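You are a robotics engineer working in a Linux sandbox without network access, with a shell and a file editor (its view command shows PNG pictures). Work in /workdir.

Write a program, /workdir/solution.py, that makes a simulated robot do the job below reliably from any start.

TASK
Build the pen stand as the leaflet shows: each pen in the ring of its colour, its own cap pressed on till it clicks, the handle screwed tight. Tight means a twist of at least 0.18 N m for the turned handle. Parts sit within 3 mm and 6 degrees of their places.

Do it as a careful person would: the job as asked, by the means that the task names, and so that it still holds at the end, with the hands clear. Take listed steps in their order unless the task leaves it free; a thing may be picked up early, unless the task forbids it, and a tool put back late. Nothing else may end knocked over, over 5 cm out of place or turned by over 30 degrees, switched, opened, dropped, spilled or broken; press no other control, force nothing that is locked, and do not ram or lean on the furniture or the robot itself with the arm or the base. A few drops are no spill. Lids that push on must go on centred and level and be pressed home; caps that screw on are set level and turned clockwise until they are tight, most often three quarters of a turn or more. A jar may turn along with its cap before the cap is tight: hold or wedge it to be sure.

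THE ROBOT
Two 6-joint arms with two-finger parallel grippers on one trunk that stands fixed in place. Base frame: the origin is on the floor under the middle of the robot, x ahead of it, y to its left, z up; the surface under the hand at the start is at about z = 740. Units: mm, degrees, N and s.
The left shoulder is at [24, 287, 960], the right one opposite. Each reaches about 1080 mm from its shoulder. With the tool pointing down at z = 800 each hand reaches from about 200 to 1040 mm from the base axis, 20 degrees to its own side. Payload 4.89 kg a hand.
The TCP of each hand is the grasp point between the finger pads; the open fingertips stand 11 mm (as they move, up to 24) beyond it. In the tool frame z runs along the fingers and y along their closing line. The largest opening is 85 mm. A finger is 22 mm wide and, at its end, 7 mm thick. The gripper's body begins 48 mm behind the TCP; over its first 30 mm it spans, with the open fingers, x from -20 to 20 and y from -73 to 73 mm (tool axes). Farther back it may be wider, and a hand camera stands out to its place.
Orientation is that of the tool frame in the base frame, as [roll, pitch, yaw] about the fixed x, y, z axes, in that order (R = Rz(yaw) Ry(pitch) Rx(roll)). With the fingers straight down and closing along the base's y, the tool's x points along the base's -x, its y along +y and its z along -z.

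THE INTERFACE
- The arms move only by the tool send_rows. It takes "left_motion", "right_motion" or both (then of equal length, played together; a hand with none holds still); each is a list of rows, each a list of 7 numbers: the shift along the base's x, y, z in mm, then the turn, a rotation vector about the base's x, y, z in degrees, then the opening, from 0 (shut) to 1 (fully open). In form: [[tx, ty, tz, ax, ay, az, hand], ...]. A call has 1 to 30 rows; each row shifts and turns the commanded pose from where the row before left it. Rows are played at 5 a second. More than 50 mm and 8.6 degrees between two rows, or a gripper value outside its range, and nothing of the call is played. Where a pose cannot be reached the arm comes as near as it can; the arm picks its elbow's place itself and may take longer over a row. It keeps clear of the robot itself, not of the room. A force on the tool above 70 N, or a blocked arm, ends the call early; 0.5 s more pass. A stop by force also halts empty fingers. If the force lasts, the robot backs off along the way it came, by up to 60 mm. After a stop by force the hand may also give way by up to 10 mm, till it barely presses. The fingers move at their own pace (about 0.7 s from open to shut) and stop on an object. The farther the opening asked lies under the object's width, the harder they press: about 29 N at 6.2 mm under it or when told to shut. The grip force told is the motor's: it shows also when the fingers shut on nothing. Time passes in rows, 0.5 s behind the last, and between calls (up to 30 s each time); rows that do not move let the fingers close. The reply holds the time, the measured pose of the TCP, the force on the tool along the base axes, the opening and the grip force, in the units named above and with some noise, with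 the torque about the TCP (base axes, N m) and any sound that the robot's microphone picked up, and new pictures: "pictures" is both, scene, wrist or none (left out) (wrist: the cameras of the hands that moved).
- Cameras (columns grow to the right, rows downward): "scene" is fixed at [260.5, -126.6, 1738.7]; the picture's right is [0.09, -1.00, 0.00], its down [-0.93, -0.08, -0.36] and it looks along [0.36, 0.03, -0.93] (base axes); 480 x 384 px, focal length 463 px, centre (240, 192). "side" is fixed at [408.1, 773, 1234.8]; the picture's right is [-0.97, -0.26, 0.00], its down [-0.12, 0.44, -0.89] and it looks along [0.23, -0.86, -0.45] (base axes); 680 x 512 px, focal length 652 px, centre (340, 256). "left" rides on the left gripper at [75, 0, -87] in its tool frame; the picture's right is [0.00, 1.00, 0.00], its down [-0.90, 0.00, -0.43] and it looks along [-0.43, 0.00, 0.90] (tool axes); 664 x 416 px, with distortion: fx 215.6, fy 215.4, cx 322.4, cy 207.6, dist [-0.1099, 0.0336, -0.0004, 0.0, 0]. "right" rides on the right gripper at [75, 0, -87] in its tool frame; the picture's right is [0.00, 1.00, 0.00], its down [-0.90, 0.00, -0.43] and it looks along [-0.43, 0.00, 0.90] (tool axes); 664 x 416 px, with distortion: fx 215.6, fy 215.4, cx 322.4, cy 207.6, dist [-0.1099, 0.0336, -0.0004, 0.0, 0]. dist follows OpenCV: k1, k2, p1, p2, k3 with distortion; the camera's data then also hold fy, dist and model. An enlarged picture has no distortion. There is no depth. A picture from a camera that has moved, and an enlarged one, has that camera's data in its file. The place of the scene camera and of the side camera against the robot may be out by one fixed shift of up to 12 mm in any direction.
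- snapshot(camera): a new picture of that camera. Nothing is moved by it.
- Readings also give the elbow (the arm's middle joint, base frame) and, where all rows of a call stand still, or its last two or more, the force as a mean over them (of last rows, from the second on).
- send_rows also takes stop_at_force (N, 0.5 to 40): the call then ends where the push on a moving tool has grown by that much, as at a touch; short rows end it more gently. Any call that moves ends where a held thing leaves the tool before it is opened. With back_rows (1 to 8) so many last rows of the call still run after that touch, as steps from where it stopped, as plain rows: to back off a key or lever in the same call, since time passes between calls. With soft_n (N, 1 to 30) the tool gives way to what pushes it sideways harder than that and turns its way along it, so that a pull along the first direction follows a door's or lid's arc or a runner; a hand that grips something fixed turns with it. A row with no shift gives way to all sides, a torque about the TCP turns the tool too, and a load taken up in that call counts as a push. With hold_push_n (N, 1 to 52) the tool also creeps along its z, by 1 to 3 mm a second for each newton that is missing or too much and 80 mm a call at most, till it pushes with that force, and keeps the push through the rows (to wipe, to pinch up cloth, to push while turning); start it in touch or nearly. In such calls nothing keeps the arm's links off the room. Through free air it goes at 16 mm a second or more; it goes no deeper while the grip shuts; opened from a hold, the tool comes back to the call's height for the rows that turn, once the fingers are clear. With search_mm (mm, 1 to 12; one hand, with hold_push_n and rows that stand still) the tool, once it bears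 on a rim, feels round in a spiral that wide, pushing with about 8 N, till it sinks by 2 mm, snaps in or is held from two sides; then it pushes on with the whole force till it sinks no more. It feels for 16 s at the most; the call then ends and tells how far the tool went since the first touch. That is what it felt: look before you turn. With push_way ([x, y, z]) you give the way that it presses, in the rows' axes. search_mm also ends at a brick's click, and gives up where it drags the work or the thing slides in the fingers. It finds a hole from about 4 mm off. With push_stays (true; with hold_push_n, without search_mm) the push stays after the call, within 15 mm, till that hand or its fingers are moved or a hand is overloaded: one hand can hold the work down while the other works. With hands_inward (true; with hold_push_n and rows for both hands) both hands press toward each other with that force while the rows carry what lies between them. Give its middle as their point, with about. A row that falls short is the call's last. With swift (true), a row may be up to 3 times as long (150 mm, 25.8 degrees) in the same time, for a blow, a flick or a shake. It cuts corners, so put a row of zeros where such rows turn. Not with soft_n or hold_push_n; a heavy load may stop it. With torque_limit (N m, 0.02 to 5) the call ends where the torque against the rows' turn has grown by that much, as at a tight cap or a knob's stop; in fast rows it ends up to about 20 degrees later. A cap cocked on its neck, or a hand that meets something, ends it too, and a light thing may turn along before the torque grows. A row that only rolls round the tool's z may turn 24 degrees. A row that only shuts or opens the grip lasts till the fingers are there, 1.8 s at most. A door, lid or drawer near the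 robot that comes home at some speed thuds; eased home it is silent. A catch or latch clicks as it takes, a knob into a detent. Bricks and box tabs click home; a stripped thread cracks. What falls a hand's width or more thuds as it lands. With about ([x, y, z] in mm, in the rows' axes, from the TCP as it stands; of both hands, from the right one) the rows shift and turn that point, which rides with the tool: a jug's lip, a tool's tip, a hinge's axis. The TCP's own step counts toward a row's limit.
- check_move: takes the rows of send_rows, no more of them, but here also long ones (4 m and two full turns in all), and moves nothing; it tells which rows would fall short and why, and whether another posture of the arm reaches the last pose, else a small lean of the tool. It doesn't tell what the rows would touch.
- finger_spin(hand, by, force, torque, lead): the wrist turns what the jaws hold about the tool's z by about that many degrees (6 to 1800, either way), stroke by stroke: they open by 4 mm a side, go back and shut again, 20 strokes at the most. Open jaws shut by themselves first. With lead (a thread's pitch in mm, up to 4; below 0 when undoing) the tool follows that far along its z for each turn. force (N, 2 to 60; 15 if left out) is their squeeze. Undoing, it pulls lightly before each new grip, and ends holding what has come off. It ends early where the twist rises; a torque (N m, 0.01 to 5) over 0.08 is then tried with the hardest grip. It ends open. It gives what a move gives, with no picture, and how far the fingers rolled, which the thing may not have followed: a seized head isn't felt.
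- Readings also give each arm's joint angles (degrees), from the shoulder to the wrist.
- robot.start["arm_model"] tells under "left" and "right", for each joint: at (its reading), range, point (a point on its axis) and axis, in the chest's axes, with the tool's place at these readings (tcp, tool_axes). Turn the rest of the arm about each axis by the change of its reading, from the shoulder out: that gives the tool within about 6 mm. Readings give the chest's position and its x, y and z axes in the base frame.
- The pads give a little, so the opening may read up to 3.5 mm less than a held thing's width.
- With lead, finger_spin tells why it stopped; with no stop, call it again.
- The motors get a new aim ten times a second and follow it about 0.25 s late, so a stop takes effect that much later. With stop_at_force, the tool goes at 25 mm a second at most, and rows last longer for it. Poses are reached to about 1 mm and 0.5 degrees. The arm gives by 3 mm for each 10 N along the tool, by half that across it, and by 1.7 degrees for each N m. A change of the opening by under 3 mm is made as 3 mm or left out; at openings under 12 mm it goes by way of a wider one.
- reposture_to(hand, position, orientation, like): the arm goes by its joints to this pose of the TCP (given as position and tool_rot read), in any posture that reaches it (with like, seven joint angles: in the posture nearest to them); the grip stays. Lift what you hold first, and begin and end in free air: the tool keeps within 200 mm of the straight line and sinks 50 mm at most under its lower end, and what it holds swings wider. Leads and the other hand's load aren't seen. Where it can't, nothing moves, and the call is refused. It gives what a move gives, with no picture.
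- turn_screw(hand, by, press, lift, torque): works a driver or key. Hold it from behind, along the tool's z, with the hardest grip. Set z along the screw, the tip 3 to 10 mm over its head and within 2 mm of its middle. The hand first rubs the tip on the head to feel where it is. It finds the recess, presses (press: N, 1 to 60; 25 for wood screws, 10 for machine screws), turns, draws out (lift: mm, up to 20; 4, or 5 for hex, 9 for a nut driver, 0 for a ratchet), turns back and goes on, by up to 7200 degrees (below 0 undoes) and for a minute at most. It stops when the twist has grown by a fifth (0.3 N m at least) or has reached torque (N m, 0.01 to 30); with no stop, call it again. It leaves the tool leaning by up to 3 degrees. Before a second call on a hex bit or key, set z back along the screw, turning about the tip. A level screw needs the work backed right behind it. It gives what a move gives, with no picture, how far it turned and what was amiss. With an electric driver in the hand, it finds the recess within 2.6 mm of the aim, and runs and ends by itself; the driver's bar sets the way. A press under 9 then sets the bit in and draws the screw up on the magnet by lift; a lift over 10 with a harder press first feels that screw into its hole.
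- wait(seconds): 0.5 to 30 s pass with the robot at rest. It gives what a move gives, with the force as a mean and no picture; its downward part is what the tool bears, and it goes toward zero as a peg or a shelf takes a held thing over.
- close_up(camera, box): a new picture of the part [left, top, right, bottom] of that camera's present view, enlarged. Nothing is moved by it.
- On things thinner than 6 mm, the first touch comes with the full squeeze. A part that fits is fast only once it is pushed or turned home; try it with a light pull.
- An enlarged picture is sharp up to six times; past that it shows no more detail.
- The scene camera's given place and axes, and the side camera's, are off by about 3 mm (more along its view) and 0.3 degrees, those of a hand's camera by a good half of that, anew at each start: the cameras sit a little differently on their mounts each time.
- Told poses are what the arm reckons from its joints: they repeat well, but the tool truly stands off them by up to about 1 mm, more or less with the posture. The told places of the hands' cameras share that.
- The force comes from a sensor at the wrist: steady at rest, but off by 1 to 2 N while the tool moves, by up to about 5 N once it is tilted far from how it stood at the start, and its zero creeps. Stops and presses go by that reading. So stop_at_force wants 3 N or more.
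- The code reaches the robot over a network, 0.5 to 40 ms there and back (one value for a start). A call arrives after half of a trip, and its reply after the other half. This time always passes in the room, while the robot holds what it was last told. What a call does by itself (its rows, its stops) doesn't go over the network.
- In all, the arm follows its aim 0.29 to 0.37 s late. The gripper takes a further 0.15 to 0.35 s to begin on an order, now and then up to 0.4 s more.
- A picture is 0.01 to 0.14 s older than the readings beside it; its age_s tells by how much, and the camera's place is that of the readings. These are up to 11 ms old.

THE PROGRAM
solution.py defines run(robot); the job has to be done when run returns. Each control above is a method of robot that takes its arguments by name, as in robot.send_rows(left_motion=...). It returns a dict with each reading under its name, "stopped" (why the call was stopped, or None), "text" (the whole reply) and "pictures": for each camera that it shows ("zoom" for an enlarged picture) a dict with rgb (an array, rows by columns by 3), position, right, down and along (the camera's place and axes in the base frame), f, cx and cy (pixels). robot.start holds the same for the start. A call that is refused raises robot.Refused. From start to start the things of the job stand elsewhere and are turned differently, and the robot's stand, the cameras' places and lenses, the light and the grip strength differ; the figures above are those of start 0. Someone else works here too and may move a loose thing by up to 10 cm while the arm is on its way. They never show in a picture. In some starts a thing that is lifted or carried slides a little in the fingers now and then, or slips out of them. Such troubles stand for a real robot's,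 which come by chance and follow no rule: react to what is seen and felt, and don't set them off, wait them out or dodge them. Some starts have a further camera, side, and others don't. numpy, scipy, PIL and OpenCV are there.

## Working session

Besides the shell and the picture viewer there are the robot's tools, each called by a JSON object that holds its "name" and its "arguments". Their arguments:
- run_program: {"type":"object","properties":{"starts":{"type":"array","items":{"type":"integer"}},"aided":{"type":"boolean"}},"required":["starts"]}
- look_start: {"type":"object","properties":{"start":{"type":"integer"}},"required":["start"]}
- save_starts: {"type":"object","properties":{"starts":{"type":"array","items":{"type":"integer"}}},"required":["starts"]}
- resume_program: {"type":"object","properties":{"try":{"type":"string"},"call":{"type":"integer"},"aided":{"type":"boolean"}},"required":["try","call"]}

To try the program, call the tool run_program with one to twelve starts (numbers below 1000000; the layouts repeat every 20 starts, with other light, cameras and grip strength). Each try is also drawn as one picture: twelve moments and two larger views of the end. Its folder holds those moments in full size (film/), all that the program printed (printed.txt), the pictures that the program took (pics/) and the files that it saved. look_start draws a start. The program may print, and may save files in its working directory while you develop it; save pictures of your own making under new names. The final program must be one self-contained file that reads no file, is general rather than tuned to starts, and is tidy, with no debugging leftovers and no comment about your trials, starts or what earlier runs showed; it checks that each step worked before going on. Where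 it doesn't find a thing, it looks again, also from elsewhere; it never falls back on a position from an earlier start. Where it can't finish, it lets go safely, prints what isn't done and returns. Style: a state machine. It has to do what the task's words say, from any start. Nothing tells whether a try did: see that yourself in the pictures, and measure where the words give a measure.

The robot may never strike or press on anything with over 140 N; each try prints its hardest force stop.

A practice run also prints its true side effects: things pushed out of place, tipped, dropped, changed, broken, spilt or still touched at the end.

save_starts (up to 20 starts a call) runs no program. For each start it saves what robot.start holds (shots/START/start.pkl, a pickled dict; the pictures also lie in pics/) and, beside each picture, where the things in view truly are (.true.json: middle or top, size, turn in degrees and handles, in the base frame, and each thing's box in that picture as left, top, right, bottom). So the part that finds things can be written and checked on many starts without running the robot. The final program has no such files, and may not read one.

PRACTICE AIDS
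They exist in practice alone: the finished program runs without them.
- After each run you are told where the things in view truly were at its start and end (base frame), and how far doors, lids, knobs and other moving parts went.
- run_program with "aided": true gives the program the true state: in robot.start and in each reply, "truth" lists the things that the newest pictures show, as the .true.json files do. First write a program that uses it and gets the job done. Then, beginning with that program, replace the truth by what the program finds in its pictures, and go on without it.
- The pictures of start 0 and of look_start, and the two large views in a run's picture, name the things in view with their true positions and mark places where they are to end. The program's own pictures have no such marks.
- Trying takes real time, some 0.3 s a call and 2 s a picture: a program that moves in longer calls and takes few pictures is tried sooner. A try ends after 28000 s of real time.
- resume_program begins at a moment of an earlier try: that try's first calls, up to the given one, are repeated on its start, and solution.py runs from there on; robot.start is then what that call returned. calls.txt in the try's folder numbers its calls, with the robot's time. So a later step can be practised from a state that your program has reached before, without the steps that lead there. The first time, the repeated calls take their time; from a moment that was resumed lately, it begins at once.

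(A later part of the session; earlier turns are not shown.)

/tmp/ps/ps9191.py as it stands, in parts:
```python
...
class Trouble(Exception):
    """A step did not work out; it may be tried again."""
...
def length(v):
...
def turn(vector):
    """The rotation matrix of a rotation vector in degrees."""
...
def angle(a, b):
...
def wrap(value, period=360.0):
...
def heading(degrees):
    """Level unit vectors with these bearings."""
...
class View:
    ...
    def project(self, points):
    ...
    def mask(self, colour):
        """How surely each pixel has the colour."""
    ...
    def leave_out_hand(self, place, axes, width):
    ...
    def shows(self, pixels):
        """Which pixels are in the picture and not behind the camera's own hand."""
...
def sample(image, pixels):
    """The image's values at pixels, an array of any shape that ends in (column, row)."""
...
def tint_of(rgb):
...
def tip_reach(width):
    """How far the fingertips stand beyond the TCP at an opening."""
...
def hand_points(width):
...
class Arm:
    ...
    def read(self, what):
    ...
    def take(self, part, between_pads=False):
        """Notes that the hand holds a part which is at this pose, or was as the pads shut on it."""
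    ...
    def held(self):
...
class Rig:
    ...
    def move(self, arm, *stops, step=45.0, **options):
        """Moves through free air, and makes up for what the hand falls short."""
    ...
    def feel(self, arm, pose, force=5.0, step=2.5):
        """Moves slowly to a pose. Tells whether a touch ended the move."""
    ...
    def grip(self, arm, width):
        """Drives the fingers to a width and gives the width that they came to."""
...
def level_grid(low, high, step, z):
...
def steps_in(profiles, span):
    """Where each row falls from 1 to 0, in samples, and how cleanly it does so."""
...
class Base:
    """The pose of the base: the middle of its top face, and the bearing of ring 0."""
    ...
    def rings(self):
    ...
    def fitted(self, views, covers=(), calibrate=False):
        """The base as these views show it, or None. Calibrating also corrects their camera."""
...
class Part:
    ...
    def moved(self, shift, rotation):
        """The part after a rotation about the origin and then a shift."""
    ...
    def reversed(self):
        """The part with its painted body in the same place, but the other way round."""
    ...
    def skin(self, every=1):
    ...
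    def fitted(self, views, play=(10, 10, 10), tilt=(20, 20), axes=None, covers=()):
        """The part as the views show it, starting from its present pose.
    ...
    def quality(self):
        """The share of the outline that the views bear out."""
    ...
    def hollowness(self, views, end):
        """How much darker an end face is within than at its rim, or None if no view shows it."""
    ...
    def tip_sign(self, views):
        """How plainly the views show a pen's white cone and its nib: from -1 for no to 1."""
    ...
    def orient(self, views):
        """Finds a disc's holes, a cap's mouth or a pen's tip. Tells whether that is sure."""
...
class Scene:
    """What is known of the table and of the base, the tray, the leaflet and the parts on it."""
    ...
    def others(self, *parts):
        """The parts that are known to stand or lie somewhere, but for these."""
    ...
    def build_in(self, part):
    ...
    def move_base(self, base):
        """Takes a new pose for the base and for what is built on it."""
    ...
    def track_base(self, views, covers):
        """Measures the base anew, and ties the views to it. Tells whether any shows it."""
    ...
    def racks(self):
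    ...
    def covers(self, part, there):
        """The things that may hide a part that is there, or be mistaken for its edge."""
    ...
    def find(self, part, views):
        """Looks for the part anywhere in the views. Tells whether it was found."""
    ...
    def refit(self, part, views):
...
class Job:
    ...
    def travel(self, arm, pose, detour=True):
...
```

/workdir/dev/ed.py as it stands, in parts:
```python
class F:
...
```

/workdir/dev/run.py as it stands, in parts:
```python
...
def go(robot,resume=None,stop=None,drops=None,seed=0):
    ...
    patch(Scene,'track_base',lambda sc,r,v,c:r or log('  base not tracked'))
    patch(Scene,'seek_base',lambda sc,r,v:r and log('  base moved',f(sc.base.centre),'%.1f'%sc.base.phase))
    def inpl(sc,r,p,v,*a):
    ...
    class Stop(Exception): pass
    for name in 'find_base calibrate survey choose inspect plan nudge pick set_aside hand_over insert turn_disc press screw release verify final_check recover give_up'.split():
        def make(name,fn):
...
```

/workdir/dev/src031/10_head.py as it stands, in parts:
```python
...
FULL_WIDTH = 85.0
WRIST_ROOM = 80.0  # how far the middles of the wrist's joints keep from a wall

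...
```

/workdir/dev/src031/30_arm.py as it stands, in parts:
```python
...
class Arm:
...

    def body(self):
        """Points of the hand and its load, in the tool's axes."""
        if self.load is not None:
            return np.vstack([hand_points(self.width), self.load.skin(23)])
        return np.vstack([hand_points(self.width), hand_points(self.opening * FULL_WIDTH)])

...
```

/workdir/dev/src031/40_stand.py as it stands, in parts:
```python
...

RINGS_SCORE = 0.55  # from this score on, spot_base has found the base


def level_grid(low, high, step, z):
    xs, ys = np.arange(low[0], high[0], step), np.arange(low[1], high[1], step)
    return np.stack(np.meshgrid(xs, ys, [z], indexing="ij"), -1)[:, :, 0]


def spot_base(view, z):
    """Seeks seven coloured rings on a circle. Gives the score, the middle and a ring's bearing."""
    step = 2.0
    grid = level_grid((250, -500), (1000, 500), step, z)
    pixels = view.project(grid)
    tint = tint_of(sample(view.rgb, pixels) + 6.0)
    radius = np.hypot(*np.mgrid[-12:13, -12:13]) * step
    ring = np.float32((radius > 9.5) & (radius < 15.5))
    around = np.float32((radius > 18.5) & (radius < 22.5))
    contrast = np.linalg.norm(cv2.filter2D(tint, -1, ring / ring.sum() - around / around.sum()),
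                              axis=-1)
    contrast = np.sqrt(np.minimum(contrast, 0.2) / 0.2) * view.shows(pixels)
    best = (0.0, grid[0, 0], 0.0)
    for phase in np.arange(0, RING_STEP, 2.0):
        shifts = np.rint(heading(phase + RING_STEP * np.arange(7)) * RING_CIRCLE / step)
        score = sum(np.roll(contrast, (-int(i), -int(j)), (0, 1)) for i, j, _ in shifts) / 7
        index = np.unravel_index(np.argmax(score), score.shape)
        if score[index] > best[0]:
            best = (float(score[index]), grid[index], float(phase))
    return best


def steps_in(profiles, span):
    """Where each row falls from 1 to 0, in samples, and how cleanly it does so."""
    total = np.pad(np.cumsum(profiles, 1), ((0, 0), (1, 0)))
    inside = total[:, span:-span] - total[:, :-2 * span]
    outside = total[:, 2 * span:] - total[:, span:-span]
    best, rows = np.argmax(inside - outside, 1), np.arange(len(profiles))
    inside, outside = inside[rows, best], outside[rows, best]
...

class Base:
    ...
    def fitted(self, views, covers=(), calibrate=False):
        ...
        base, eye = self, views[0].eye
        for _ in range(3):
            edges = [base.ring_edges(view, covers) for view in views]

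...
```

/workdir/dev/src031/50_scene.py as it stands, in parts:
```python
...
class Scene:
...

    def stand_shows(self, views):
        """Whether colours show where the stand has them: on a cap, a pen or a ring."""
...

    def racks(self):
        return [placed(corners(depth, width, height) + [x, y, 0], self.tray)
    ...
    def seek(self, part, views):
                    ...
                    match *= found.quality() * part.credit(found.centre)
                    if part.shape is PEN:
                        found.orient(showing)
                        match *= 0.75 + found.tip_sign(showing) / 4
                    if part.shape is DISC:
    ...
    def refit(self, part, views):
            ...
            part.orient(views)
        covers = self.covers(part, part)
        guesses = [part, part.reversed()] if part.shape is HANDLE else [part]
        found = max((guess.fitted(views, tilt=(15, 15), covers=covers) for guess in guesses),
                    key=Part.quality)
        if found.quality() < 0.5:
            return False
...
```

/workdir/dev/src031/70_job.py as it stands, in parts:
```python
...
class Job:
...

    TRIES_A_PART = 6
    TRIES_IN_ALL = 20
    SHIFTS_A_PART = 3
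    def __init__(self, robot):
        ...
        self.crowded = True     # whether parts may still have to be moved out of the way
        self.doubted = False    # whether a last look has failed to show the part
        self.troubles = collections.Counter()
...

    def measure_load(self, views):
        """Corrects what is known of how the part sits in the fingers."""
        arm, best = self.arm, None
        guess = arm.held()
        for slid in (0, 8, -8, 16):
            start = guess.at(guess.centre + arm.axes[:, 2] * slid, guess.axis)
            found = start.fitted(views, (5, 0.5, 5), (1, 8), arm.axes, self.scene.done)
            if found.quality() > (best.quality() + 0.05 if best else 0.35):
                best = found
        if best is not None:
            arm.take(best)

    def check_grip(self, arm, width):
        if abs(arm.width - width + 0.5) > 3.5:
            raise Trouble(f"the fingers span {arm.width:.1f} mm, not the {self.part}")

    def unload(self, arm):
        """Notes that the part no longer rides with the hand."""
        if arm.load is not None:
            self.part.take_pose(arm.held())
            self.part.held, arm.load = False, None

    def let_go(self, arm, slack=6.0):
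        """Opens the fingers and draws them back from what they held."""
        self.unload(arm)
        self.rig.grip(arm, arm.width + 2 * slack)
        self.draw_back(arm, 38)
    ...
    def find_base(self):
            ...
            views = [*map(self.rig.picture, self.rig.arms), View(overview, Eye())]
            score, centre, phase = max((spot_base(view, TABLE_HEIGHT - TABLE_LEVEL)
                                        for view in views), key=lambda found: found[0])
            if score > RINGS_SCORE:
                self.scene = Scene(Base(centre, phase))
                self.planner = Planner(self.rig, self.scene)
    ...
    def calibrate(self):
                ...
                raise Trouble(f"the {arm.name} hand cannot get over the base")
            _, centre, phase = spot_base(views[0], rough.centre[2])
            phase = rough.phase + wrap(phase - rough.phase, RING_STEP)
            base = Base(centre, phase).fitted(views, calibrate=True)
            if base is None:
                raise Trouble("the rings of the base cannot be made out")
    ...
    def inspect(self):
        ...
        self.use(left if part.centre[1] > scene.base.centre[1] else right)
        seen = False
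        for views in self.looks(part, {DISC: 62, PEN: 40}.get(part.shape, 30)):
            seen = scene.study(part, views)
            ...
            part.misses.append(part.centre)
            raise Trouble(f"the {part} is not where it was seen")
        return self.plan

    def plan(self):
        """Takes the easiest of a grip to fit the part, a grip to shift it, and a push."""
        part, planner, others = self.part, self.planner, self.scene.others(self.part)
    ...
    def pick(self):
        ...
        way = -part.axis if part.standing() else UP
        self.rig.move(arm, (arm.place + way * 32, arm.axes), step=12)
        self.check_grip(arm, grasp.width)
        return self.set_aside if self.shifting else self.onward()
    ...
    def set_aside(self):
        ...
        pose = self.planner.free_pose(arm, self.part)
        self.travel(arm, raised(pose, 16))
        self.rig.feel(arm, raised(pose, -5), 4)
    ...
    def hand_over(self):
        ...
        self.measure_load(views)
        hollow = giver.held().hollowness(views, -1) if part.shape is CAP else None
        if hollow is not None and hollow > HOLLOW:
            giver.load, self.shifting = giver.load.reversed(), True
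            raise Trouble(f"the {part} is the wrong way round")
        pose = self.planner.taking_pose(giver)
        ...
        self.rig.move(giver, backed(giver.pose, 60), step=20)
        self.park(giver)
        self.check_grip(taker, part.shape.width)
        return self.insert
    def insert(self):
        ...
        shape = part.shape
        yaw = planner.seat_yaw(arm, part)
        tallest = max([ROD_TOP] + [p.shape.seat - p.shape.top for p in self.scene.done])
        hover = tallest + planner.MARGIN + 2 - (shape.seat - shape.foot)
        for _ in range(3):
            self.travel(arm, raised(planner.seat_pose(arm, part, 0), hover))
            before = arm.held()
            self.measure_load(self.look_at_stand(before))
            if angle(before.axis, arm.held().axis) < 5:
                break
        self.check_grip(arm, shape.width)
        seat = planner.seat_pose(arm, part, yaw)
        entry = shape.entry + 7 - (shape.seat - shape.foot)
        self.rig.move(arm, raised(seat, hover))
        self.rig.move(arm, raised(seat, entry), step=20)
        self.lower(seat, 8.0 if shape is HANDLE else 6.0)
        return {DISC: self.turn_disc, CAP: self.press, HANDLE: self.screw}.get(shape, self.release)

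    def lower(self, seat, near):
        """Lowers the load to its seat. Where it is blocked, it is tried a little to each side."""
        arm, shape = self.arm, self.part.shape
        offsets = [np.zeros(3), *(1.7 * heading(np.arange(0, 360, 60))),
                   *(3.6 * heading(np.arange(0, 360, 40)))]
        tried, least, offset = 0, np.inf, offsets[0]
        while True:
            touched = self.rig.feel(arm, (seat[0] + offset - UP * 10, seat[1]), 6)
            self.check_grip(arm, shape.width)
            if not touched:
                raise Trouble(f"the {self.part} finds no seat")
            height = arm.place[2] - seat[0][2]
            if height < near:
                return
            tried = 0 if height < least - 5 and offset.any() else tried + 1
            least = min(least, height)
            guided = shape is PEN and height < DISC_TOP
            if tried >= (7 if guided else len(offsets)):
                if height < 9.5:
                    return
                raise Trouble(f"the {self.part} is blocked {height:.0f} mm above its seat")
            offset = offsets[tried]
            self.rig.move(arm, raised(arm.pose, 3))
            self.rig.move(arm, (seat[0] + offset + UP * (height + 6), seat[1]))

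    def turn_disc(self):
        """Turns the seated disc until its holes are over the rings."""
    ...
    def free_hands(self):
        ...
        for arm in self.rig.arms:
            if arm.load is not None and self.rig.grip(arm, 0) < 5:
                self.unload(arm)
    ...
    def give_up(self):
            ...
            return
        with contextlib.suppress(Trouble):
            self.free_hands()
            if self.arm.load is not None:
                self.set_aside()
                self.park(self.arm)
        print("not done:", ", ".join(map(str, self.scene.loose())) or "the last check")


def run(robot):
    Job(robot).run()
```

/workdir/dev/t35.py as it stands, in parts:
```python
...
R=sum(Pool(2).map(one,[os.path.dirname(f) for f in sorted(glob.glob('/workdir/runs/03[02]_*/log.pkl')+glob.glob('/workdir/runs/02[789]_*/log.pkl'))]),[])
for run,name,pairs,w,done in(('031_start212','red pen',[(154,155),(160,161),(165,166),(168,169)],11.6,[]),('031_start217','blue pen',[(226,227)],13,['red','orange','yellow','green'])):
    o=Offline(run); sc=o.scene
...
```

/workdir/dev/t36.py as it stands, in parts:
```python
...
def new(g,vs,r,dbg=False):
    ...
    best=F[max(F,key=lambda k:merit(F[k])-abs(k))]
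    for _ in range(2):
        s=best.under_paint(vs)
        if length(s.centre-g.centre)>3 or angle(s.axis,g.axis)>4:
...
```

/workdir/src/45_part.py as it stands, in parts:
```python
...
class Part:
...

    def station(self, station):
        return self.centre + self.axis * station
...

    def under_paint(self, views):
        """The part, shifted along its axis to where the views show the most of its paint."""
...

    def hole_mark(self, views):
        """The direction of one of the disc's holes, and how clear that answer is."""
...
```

```bash
cd /workdir/dev; cat > e1.py <<'EOF'
from ed import F
with F(40) as f:
    f.between('def level_grid(','def steps_in(','''def level_grid(low, high, step, z):
    xs, ys = np.arange(low[0], high[0], step), np.arange(low[1], high[1], step)
    return np.stack(np.meshgrid(xs, ys, [z], indexing="ij"), -1)[:, :, 0]


def best_circle(maps, grid, phases):
    """Places seven rings where each gathers the most from its map. Gives the score and the base."""
    step, best = length(grid[1, 0] - grid[0, 0]), (-1.0, None)
    for phase in phases:
        shifts = np.int32(np.rint(Base(np.zeros(3), phase).rings()[:, :2] / step))
        score = sum(np.roll(image, -shift, (0, 1)) for image, shift in zip(maps, shifts)) / 7
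        index = np.unravel_index(np.argmax(score), score.shape)
        if score[index] > best[0]:
            best = float(score[index]), Base(grid[index], phase)
    return best


def spot_base(view, z):
    """Seeks seven rings of any colours on a circle. Gives the score and the base."""
    step = 2.0
    grid = level_grid((250, -500), (1000, 500), step, z)
    pixels = view.project(grid)
    tint = tint_of(sample(view.rgb, pixels) + 6.0)
    radius = np.hypot(*np.mgrid[-12:13, -12:13]) * step
    ring = np.float32((radius > 9.5) & (radius < 15.5))
    around = np.float32((radius > 18.5) & (radius < 22.5))
    contrast = np.linalg.norm(cv2.filter2D(tint, -1, ring / ring.sum() - around / around.sum()),
                              axis=-1)
    contrast = np.sqrt(np.minimum(contrast, 0.2) / 0.2) * view.shows(pixels)
    return best_circle([contrast] * 7, grid, np.arange(0, RING_STEP, 2.0))


''')
    f.rep('''RINGS_SCORE = 0.55  # from this score on, spot_base has found the base
''','''RINGS_SCORE = 0.55  # from this score on, spot_base has found the base
STAND_SCORE = 0.16  # from this score on, spot_stand has found the stand
''')
with F(50) as f:
    f.between('    def stand_shows(','    def racks(','''    def paint_over(self, colour, middles, views):
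        """How well views show a colour's ring, with what is built into it, at each place."""
        spokes = heading(np.arange(0, 360, 45))
        marks = [10.5 * spokes, 15.5 * spokes]
        marks += [7 * spokes + UP * (p.shape.seat - p.shape.body[0] - depth)
                  for p in self.done if p.colour == colour for depth in (1, 29)]
        points = middles[..., None, :] + np.vstack(marks)
        return np.mean([sample(view.mask(colour) * view.open, view.project(points))
                        for view in views], axis=(0, -1))

    def spot_stand(self, views, reach):
        """Seeks the colours of the stand near its known place. Gives the score and the base."""
        centre, half = self.base.centre, reach + RING_CIRCLE
        grid = level_grid(centre - half, centre + half + 1, 2.0, centre[2])
        maps = [self.paint_over(colour, grid, views) for colour in self.ring_names]
        return best_circle(maps, grid, self.base.phase + np.arange(-180, 180, 2.0))

    def stand_shows(self, views):
        """Whether the colours of the stand show at its known place about as well as anywhere."""
        score = np.mean([self.paint_over(colour, ring, views)
                         for colour, ring in zip(self.ring_names, self.base.rings())])
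        return score > max(0.8 * self.spot_stand(views, 16)[0], STAND_SCORE)

    def seek_base(self, views):
        """Looks for a stand that has been moved."""
        score, base = self.spot_stand(views, 120)
        if score > STAND_SCORE:
            self.move_base(base)

''')
    f.between('''        if part.shape is PEN:
            part.orient(views)
        covers''','''        if found.quality() < 0.5''','''        covers = self.covers(part, part)
        found = max((guess.fitted(views, tilt=(15, 15), covers=covers) for guess in part.doubles()),
                    key=lambda p: p.quality() + (p.tip_sign(views) / 5 if p.shape is PEN else 0))
''')
with F(45) as f:
    f.rep('''    def station(self, station):''','''    def doubles(self):
        """The part, and those of its other poses that can be mistaken for it."""
        poses = [self, self.reversed()] if self.shape in (PEN, HANDLE) else [self]
        return poses + [p.at(p.centre, -p.axis) for p in poses if self.shape is PEN]

    def station(self, station):''')
    f.rep('''    def hole_mark(self''','''    def seems_reversed(self, views):
        """Whether the views show a cap's mouth or a pen's foot where its top should be."""
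        if self.shape is CAP:
            return (self.hollowness(views, -1) or 0) > HOLLOW
        return self.shape is PEN and self.reversed().tip_sign(views) > self.tip_sign(views) + 0.7

    def hole_mark(self''')
with F(30) as f:
    f.rep('''            return np.vstack([hand_points(self.width), self.load.skin(23)])
''','''            skin = self.load.skin(23)
            slid = skin + UP * SLIDE * max(self.load.axis[2], 0)
            return np.vstack([hand_points(self.width), skin, slid])
''')
    f.rep('''"""Points of the hand and its load, in the tool's axes."""''','''"""Points of the hand and of where its load may be, in the tool's axes."""''')
    f.rep('''    def body(self):''','''    def swung(self, degrees):
        """The load as it would be after swinging about the line between the pads."""
        place, axes = self.pose
        pads, rotation = place + axes[:, 2] * (tip_reach(self.width) - 8), turn(axes[:, 1] * degrees)
        return self.held().moved(pads - rotation @ pads, rotation)

    def body(self):''')
with F(10) as f:
    f.rep('''WRIST_ROOM = 80.0  #''','''SLIDE = 30.0       # how far a part may slide along the fingers and still be held
WRIST_ROOM = 80.0  #''')
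with F(70) as f:
    f.rep('''    TRIES_A_PART = 6
    TRIES_IN_ALL = 20''','''    TRIES_A_PART = 10
    TRIES_IN_ALL = 30''')
    f.rep('''        for _ in range(2):
            views = self.look_with_both(np''','''        for _ in range(3):
            views = self.look_with_both(np''')
    f.between('    def measure_load(','    def unload(','''    def measure_load(self, views):
        """Corrects what is known of how the part sits in the fingers, where it may have moved."""
        arm, known = self.arm, self.arm.held()

        def fit(guess):
            return guess.fitted(views, (5, 0.5, 5), (1.2, 8), arm.axes, self.scene.done)

        fits = {swing: fit(arm.swung(swing)) for swing in range(-30, 31, 10)}
        best = fits[max(fits, key=lambda swing: fits[swing].merit() - abs(swing))]
        for _ in range(2):
            guess = best.under_paint(views)
            if length(guess.centre - known.centre) > 3 or angle(guess.axis, known.axis) > 4:
                found = fit(guess)
                best = found if found.quality() > min(best.quality(), 0.5) else best
        if best.quality() > 0.35:
            arm.take(best)

    def check_grip(self, arm, width):
        if abs(arm.width - width + 0.5) > 3.5:
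            raise Trouble(f"the fingers span {arm.width:.1f} mm, not the {self.part}")

    def check_load(self, arm):
        if arm.width < EMPTY:
            raise Trouble(f"the {self.part} has slipped out of the fingers")

''')
    f.rep('''            score, centre, phase = max((spot_base(view, TABLE_HEIGHT - TABLE_LEVEL)
                                        for view in views), key=lambda found: found[0])
            if score > RINGS_SCORE:
                self.scene = Scene(Base(centre, phase))''','''            score, base = max((spot_base(view, TABLE_HEIGHT - TABLE_LEVEL) for view in views),
                              key=lambda found: found[0])
            if score > RINGS_SCORE:
                self.scene = Scene(base)''')
    f.rep('''            _, centre, phase = spot_base(views[0], rough.centre[2])
            phase = rough.phase + wrap(phase - rough.phase, RING_STEP)
            base = Base(centre, phase).fitted(views, calibrate=True)
''','''            _, base = spot_base(views[0], rough.centre[2])
            base.phase = rough.phase + wrap(base.phase - rough.phase, RING_STEP)
            base = base.fitted(views, calibrate=True)
''')
    f.rep('''        seen = False
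        for views in''','''        seen, expected = False, part.centre
        for views in''')
    f.rep('''            raise Trouble(f"the {part} is not where it was seen")
        return self.plan''','''            raise Trouble(f"the {part} is not where it was seen")
        if length(part.centre - expected) > 30 and not self.doubted:
            self.doubted = True
            return self.inspect
        return self.plan''')
    f.rep("# whether a last look has failed to show the part","# whether the part has been found off its place and looked at again")
    f.rep('''step=12)
        self.check_grip(arm, grasp.width)''','''step=12)
        self.check_load(arm)''')
    f.rep('''        self.travel(arm, raised(pose, 16))''','''        self.travel(arm, raised(pose, SLIDE + 16))''')
    f.between('''        hollow = giver.held()''','''            raise Trouble(f"the {part} is the wrong''','''        self.check_load(giver)
        if giver.held().seems_reversed(views):
            giver.load, self.shifting = giver.load.reversed(), part.shape is CAP
''')
    f.rep('''        self.park(giver)
        self.check_grip(taker, part.shape.width)''','''        self.park(giver)
        self.check_load(taker)''')
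    f.between('''        yaw = planner.seat_yaw(arm, part)''','''    def turn_disc''','''        tallest = max([ROD_TOP] + [p.shape.seat - p.shape.top for p in self.scene.done])
        hover = tallest + planner.MARGIN + 2 - (shape.seat - shape.foot)
        for _ in range(3):
            self.travel(arm, raised(planner.seat_pose(arm, part, 0), hover))
            before = arm.held()
            views = self.look_at_stand(before)
            self.check_load(arm)
            self.measure_load(views)
            if angle(before.axis, arm.held().axis) < 5:
                break
        seat = planner.seat_pose(arm, part, planner.seat_yaw(arm, part))
        self.rig.move(arm, raised(seat, hover))
        if self.rig.feel(arm, raised(seat, shape.entry + 7 - (shape.seat - shape.foot)), step=5):
            raise Trouble(f"the {part} met something over its place")
        self.lower(seat, 8.0 if shape is HANDLE else 6.0)
        return {DISC: self.turn_disc, CAP: self.press, HANDLE: self.screw}.get(shape, self.release)

    def lower(self, seat, near):
        """Lowers the load to its seat. Where it is blocked, it is tried a little to each side."""
        arm, shape = self.arm, self.part.shape
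        offsets = [np.zeros(3), *(1.7 * heading(np.arange(0, 360, 60))),
                   *(3.6 * heading(np.arange(0, 360, 40)))]
        tried, least, offset = 0, np.inf, offsets[0]
        while True:
            touched = self.rig.feel(arm, (seat[0] + offset - UP * 10, seat[1]), 6)
            self.check_load(arm)
            if not touched:
                raise Trouble(f"the {self.part} finds no seat")
            height = arm.place[2] - seat[0][2]
            if height < near:
                return
            tried = 0 if height < least - 5 and offset.any() else tried + 1
            least = min(least, height)
            guided = shape is PEN and height < DISC_TOP
            if tried >= (7 if guided else len(offsets)):
                if height < 9.5:
                    return
                raise Trouble(f"the {self.part} is blocked {height:.0f} mm above its seat")
            offset = offsets[tried]
            self.rig.move(arm, raised(arm.pose, 3))
            self.rig.move(arm, (seat[0] + offset + UP * (height + 6), seat[1]))

''')
    f.rep("self.rig.grip(arm, 0) < 5:","self.rig.grip(arm, 0) < EMPTY:")
    f.between('''        with contextlib.suppress(Trouble):
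            self.free_hands()''','''        print("not done:", ", ".join''','''        with contextlib.suppress(Trouble):
            self.free_hands()
            if self.arm.load is not None:
                self.set_aside()
        with contextlib.suppress(Trouble):
            if self.arm.load is not None:
                self.rig.feel(self.arm, raised(self.arm.pose, TABLE_HEIGHT - self.arm.place[2]))
                self.let_go(self.arm)
            self.park(self.arm)
''')
with F(10) as f:
    f.rep('''SLIDE = 30.0 ''','''EMPTY = 5.0        # fingers that are nearer together hold nothing
SLIDE = 30.0 ''')
with F(45) as f:
    f.rep('''    def under_paint(''','''    def merit(self):
        """The outline points that the views bear out, counted twice, less the others."""
        met, sought = self.support.sum(0)
        return 3 * met - sought

    def under_paint(''')
EOF
python e1.py; python chk.py; grep -n "spot_base" *.py | cut -c1-120; grep -n "def seat_pose" -A8 ../src/60_plan.py
```

```text
undefined set()
unused set()
unknown attrs set()
long [390] lines 2530
b.py:33:    _,B,ph=spot_base(L[0]['v'],775); out={}
b.py:113:        _,c,ph=max((spot_base(v,776.) for v in first),key=lambda r:r[0]); bases=[]
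b.py:116:            _,c2,p2=spot_base(vs[0],776.); b=Base(c2,ph+wrap(p2-ph,RING_STEP)).fitted(vs,calibrate=True); bases
e1.py:20:def spot_base(view, z):
e1.py:36:    f.rep('''RINGS_SCORE = 0.55  # from this score on, spot_base has found the base
e1.py:37:''','''RINGS_SCORE = 0.55  # from this score on, spot_base has found the base
e1.py:141:    f.rep('''            score, centre, phase = max((spot_base(view, TABLE_HEIGHT - TABLE_LEVEL)
e1.py:144:                self.scene = Scene(Base(centre, phase))''','''            score, base = max((spot_base(view, T
e1.py:148:    f.rep('''            _, centre, phase = spot_base(views[0], rough.centre[2])
e1.py:151:''','''            _, base = spot_base(views[0], rough.centre[2])
v031.py:554:RINGS_SCORE = 0.55  # from this score on, spot_base has found the base
v031.py:562:def spot_base(view, z):
v031.py:1292:            score, centre, phase = spot_base(view, self.level(0))
v031.py:2075:            score, centre, phase = max((spot_base(view, TABLE_HEIGHT - TABLE_LEVEL)
v031.py:2098:            _, centre, phase = spot_base(views[0], rough.centre[2])
352:    def seat_pose(self, arm, part, yaw):
353-        """The pose of the hand that has its load at the part's place in the stand."""
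354-        axes = downward(yaw) @ turn(align(arm.load.axis, UP))
355-        if arm.load.mark is not None:
356-            spin = wrap(self.scene.base.phase - bearing(axes @ arm.load.mark), RING_STEP)
357-            axes = turn(UP * spin) @ axes
358-        return self.scene.home(part).centre - axes @ arm.load.centre, axes
359-
360-    def seat_yaw(self, arm, part):
```

```bash
cd /workdir/dev; cat > e1.py <<'EOF'
from ed import F
with F(30) as f:
    f.rep('''        place, axes = self.pose
        pads, rotation = place + axes[:, 2] * (tip_reach(self.width) - 8), turn(axes[:, 1] * degrees)
''','''        pads = self.place + self.axes[:, 2] * (tip_reach(self.width) - 8)
        rotation = turn(self.axes[:, 1] * degrees)
''')
s=open('b.py').read()
s=s.replace("_,B,ph=spot_base(L[0]['v'],775); out={}","_,B=spot_base(L[0]['v'],775); B,ph=B.centre,B.phase; out={}")
s=s.replace("_,c,ph=max((spot_base(v,776.) for v in first),key=lambda r:r[0]); bases=[]","ph=max((spot_base(v,776.) for v in first),key=lambda r:r[0])[1].phase; bases=[]")
s=s.replace("_,c2,p2=spot_base(vs[0],776.);","B=spot_base(vs[0],776.)[1]; c2,p2=B.centre,B.phase;")
open('b.py','w').write(s)
s=open('run.py').read()
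s=s.replace("lambda sc,r,v:r and log('  base moved'","lambda sc,r,v:log('  base moved'")
open('run.py','w').write(s)
EOF
python e1.py; python chk.py; cat > t40.py <<'EOF'
from t36 import *
o=Offline('031_start212'); sc=o.scene
V=[o.view(n,'left',85) for n in(323,325,327,329)]
p=o.part('red pen')
for k in(2,3,4):
    p.centre=None; ok=sc.find(p,V[:k]); print(k,ok,p.centre,p.axis,'refit',sc.refit(p,V[:k]),p.centre,p.axis,p.orient(V[:k]),p.axis)
for i,r in enumerate(R):
    if r['name']=='hand_over' and r['guess'].shape is PEN:
        vs=thaw(r); h=new(r['guess'],vs,r); print(i,round(angle(h.axis,r['true'].axis)),'%.2f %.2f'%(h.tip_sign(vs),h.reversed().tip_sign(vs)),h.seems_reversed(vs))
V=[o.view(339,'left',16),o.view(340,'right',34)]; V[1].leave_out_hand(*o.pose(339,'left'),16); P=o.pose(339,'left')
h=p.at(P[0]+P[1][:,2]*(tip_reach(16)-5.6)+P[1][:,0]*22,-P[1][:,0]).fitted(V); print(h.quality(),h.tip_sign(V),h.reversed().tip_sign(V))
o=Offline('031_start217'); sc=o.scene
for n in['sleeve','disc']+[c+' pen' for c in ['red','orange','yellow','green']]: sc.build_in(o.part(n))
print(sc.base.centre,sc.base.phase)
Z=[o.view(320,'left',16),o.view(321,'right',85)]; Wv=[o.view(322,'left',16),o.view(323,'right',85)]
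t=time.time(); print(sc.stand_shows(Z),time.time()-t); print(sc.spot_stand(Wv,120)[0]); t=time.time(); sc.seek_base(Wv); print(time.time()-t,sc.base.centre,sc.base.phase,sc.stand_shows(Z),sc.track_base(Z,[]),sc.base.centre,sc.base.phase)
EOF
python t40.py; grep -A0 "at the end" /dev/null; cat > t28.py <<'EOF'
# stand_shows on all stand views
from b import *
from multiprocessing import Pool
num=lambda p:int(os.path.basename(p).split('_')[0])
def one(d):
    cv2.setNumThreads(1); L=load(d); o=[]; off=[]; rng=np.random.default_rng(0); far=[]
    for f in sorted(glob.glob(d+'/states/*.pkl'),key=num):
        k=f.split('_')[-1][:-4]
        if k not in('insert','verify','survey'): continue
        j=pickle.load(open(f,'rb'))[0]; E=[e for e in L if e['n']>num(f)][:2]
        if len(E)<2 or not E[0]['tag'].startswith(k): continue
        V=[view_of(j,e) for e in E]; o.append(int(j.scene.stand_shows(V))); b=j.scene.base
        j.scene.move_base(Base(b.centre+rng.uniform(9,90)*heading(rng.uniform(0,360)),b.phase+rng.uniform(-15,15))); off.append(int(j.scene.stand_shows(V)))
        if rng.random()<.25:
            j.scene.seek_base(V); far.append(round(np.linalg.norm(j.scene.base.rings()-b.rings(),axis=1).max()))
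    print(d[-11:],''.join(map(str,o)),'| off',''.join(map(str,off)),far,flush=True)
Pool(2).map(one,sorted(sum((glob.glob('/workdir/runs/'+g) for g in sys.argv[1:]),[])))
EOF
time python t28.py '03[02]*' '028*'
```

```text
undefined set()
unused set()
unknown attrs set()
long [] lines 2530
2 True [339.9   94.94 748.75] [-0.97  0.25  0.02] refit True [335.68  96.   748.21] [ 0.97 -0.25  0.01] True [ 0.97 -0.25  0.01]
3 True [339.34  95.19 748.17] [-0.97  0.25 -0.  ] refit True [335.77  96.05 748.21] [ 0.97 -0.25  0.01] True [ 0.97 -0.25  0.01]
4 True [339.15  95.21 747.07] [-0.97  0.25 -0.03] refit True [335.78  96.43 748.21] [ 0.97 -0.25  0.01] True [ 0.97 -0.25  0.01]
58 169 -1.00 1.00 True
70 80 1.00 -0.57 False
73 32 1.00 0.26 False
81 30 1.00 -0.20 False
93 90 1.00 -0.49 False
153 82 1.00 -0.22 False
238 90 1.00 0.21 False
0.23076923076923078 -0.8058513551950455 -1.0
[600.39  30.39 776.21] 25.91568243580224
True 0.427640438079834
0.17614616453647614
2.163109302520752 [598.39  30.39 776.21] 19.91568243580224 True False [598.39  30.39 776.21] 19.91568243580224
028_start30 1111111111111111111111111111 | off 0000000000000000000000000000 [1, 2, 2, 1, 2, 1, 2]
028_start32 111111111111111111111111111111111111111111111 | off 000000000000000000000000000000000000000000000 [1, 2, 2, 3, 2, 1, 2, 1, 1, 1, 2]
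028_start31 11111111111111111111111111111111111111111 | off 00000000000000000000000000000000000000000 [1, 2, 2, 1, 2, 1, 1, 3, 1, 1, 3]
028_start34 111111111111111111111111111111111111111111 | off 000000000000000000000000000000000000000000 [2, 2, 2, 1, 2, 1, 1, 1, 2, 1, 3]
028_start35 1111111111111111111111111111111111111111 | off 0000000000000000000000000000000000000000 [1, 2, 2, 2, 2, 1, 1, 3, 1, 1, 2]
030_start40 111111111111111111111111111111111111 | off 000000000000000000000000000000000000 [1, 2, 2, 3, 2, 1, 1, 1, 1, 2]
028_start36 111111111111111111111111111111111111111 | off 000000000000000000000000000000000000000 [1, 2, 2, 1, 2, 3, 1, 1, 2, 1]
030_start42 11111111111111111111111111111111111 | off 00000000000000000000000000000000000 [1, 2, 2, 1, 2, 3, 2, 1, 1]
030_start43 111111111111111111111111111111111111 | off 000000000000000000000000000000000000 [1, 2, 2, 4, 2, 4, 1, 1, 2, 2]
030_start50 11111111111111111111111111111111111 | off 00000000000000000000000000000000000 [1, 2, 2, 2, 2, 1, 1, 1, 1]
030_start44 11111111111111111111111111111111111 | off 00000000000000000000000000000000000 [1, 2, 2, 3, 2, 3, 2, 1, 2]
030_start58 11111111111111111111111111111111111 | off 00000000000000000000000000000000000 [1, 2, 2, 3, 2, 3, 1, 1, 3]
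32_start212 111111111111111111111111111111111111 | off 000000000000000000000000000000000000 [1, 2, 3, 1, 2, 3, 1, 2, 1, 4]
32_start217 10111111111111111111111111111111111 | off 00000000000000000000000000000000000 [1, 2, 3, 1, 2, 3, 2, 1, 1]
real	5m25.678s
user	8m56.652s
sys	0m28.774s
```

```bash
cd /workdir && ls && cat solution.py && wc -l src/*.py && grep -n "STAND_SCORE" src/*.py && cat dev/stub.py && cat dev/run.py
```

```text
dev
pics
runs
shots
solution.py
src
start0
v
import sys; sys.path.insert(0,'/workdir/dev')
from run import go
def run(robot): go(robot)
   121 src/10_head.py
   116 src/20_camera.py
    54 src/25_colour.py
    42 src/28_hand.py
   226 src/30_arm.py
   131 src/40_stand.py
   461 src/45_part.py
   456 src/50_scene.py
   373 src/60_plan.py
   550 src/70_job.py
  2530 total
src/40_stand.py:6:STAND_SCORE = 0.16  # from this score on, spot_stand has found the stand
src/50_scene.py:196:        return score > max(0.8 * self.spot_stand(views, 16)[0], STAND_SCORE)
src/50_scene.py:201:        if score > STAND_SCORE:
import sys; sys.path.insert(0,'/workdir/dev')
from run import go
def run(robot): go(robot)
"""dev: runs the job with logging"""
from b import *
import b,time,traceback
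from wrap import Spy
Shape.__reduce__=lambda s:s.name.upper()
Shape.__module__='b'
def go(robot,resume=None,stop=None,drops=None,seed=0):
    s=Spy(robot); log=s.log
    if resume:
        j,name=pickle.load(open(resume,'rb')); j.rig.robot=s; j.rig.readings.update({k:v for k,v in robot.start.items() if k!='pictures'}); first=getattr(j,name); s.n=int(os.path.basename(resume).split('_')[0])
        for a in j.rig.arms:
            if a.lens and isinstance(a.lens['rgb'],tuple): a.lens['rgb']=np.zeros(a.lens['rgb'],np.uint8)
    else: j=Job(s); first=j.find_base
    f=lambda v:str(np.round(np.asarray(v,float),1).tolist()).replace(' ','')
    def truth(p):
        for t in s.truth.values():
            q=true_part(t) if any(k in t['name'] for k in('pen','disc','sleeve')) else None
            if q is not None and str(q)==str(p): return q,t
        return None,None
    def err(p):
        q,t=truth(p)
        if q is None or p.centre is None: return ''
        a=angle(p.axis,q.axis); a=min(a,180-a) if p.shape is SLEEVE else a
        m=' mark %.1f'%wrap(bearing(p.mark)-t['yaw']-270,RING_STEP) if p.mark is not None else ''
        return f'err {f(p.centre-q.centre)} {a:.0f}deg'+m
    def patch(cls,name,after):
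        fn=getattr(cls,name)
        def g(self,*a,**k):
            r=fn(self,*a,**k); after(self,r,*a,**k); return r
        setattr(cls,name,g)
    hol=lambda p,v:' hollow '+f([-9 if h is None else h*10 for h in (p.hollowness(v,1),p.hollowness(v,-1))]) if p.shape is CAP else ''
    patch(Scene,'update',lambda sc,r,v:(log('  update missing',*r,'|',*[f'{p}:{err(p)}' for p in sc.loose() if p.centre is not None and truth(p)[0] is not None and length(p.centre-truth(p)[0].centre)>5]),
        pickle.dump(dict(eyes={a.name:vars(a.eye) for a in j.rig.arms},base=vars(sc.base),names=sc.ring_names),open('state.pkl','wb')) if not os.path.exists('state.pkl') else 0))
    patch(Scene,'study',lambda sc,r,p,v:r or log('  study',r,len(v),err(p),hol(p,v)))
    patch(Part,'orient',lambda p,r,v:log('  study',r,len(v),err(p),hol(p,v)))
    patch(Part,'hole_mark',lambda p,r,v:s.tag.startswith('turn_disc') and log('  mark %.1f clar %.1f'%(wrap(bearing(r[0])-j.scene.base.phase,RING_STEP),r[1])))
    patch(Scene,'shift_of',lambda sc,r,p,v:log('  shift',None if r is None else f(r),'cost %.1f open %.1f'%(j.grasp.cost,j.grasp.opening),'tilt %.0f'%angle(j.grasp.pose[1][:,2],-UP)))
    patch(Scene,'track_base',lambda sc,r,v,c:r or log('  base not tracked'))
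    patch(Scene,'seek_base',lambda sc,r,v:log('  base moved',f(sc.base.centre),'%.1f'%sc.base.phase))
    def inpl(sc,r,p,v,*a):
        if a and not r: return
        if p.shape is DISC: m=p.hole_mark(v); log('  mark %.1f clar %.1f'%(wrap(bearing(m[0])-sc.base.phase,RING_STEP),m[1]))
        if not r or a or p.shape in(DISC,HANDLE): log('  in_place',r,p,err(sc.home(p)))
    patch(Scene,'in_place',inpl)
    ml=Job.measure_load
    def measure(self,v):
        a=self.arm; b4=a.load; e0=err(a.held()); r=ml(self,v)
        log('  load',a.load is not b4,'q%.2f'%a.load.quality(),'d',f(a.load.centre-b4.centre),'%.0fdeg'%angle(a.load.axis,b4.axis),'before',e0,'after',err(a.held()),hol(a.held(),v) if a.load.axis[2]<.8 else ''); return r
    Job.measure_load=measure
    def felt(rig,r,arm,pose,*a,**k):
        d=arm.place-pose[0]
        if r or length(d)>1.5: log('  feel',r,f(d),'F',f(arm.read('force')))
    patch(Rig,'feel',felt)
    def called(rig,r,control,**k):
        t=r.get('text','')
        if 'heard' in t: log('  HEARD',t[t.index('heard')+6:].split('\n')[0][:60])
        if 'out of reach' in t: log('  REACH',t[t.index('out of reach'):].split('\n')[0][:160])
        if r.get('stopped') and k.get('stop_at_force',10)==10: log('  STOP',control,str(r['stopped'])[:160])
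        if control=='finger_spin': log('  spin',r.get('fingers rolled'),r.get('strokes'),f(j.arm.place-j.scene.base.centre))
    patch(Rig,'call',called)
    if drops:
        rng=np.random.default_rng([seed,int(abs(robot.start['left_position'][0]*100)),int(robot.start['pictures']['scene']['rgb'].sum()%100003) if 'scene' in robot.start['pictures'] else 0])
        todo={str(n):rng.uniform(*r) for n,r,p in drops if rng.random()<p}; log('drops',{k:round(v) for k,v in todo.items()}); play=Rig.play
        Job.TRIES_IN_ALL=60
        def dropping(rig,arm,rows,**o):
            k=str(j.part)
            if arm.load is not None and k in todo and o.get('stop_at_force',10)==10 and 'hold_push_n' not in o and not j.shifting:
                d=np.cumsum([length(r[:3]) for r in rows])
                if d[-1]>todo[k]:
                    i=int(np.argmax(d>todo.pop(k))); w=(arm.width+14)/85
                    r=play(rig,arm,[list(x) for x in rows[:max(i-1,0)]]+[list(x[:6])+[w] for x in (rows+arm.still(3))[max(i-1,0):i+2]])
                    log('  DROP',k,f(arm.held().centre-j.scene.base.centre))
                    r=play(rig,arm,arm.still(2)); return dict(r,stopped='injected drop')
                todo[k]-=d[-1]
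            return play(rig,arm,rows,**o)
        Rig.play=dropping
    os.makedirs('states',exist_ok=True)
    class Stop(Exception): pass
    for name in 'find_base calibrate survey choose inspect plan nudge pick set_aside hand_over insert turn_disc press screw release verify final_check recover give_up'.split():
        def make(name,fn):
            def state(self):
                s.tag=name+' '+str(self.part)
                r=self.rig.robot; self.rig.robot=None; lens=[a.lens for a in self.rig.arms]; self.rig.readings.pop('pictures',None)
                for a in self.rig.arms:
                    if a.lens: a.lens=dict(a.lens,rgb=np.shape(a.lens['rgb']))
                if name in('survey','choose','pick','hand_over','insert','verify','final_check','recover','screw'):
                    import zlib; pickle.dump((self,name),open(f'states/{s.n}_{name}.pkl','wb'))
                self.rig.robot=r
                for a,l in zip(self.rig.arms,lens): a.lens=l
                if name not in("choose","release","plan"): log(f"{name} {self.part if name!='survey' else ''}{' SHIFT' if self.shifting else ''} #{s.n} t{self.rig.readings['t']:.0f} r{time.time()-s.t0:.0f}")
                if stop and stop(self,name): raise Stop
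                try: return fn(self)
                except Trouble as e: log('  TROUBLE',e); raise
            state.__name__=name; return state
        setattr(Job,name,make(name,getattr(Job,name)))
    j.find_base0=None
    try:
        if resume: j.find_base=getattr(j,first.__name__)
        j.run()
    except Stop: pass
    except Exception: log(traceback.format_exc()); raise
    finally: s.save()

def some(pen=.4,cap=.35,other=.5,far=0):
    return [('sleeve',(far*400,500),other),('disc',(far*450,550),other),('handle',(far*600,750),other)]+[(c+' pen',(far*300,380),pen) for c in COLOURS]+[(c+' cap',(far*600,700),cap) for c in COLOURS]
```

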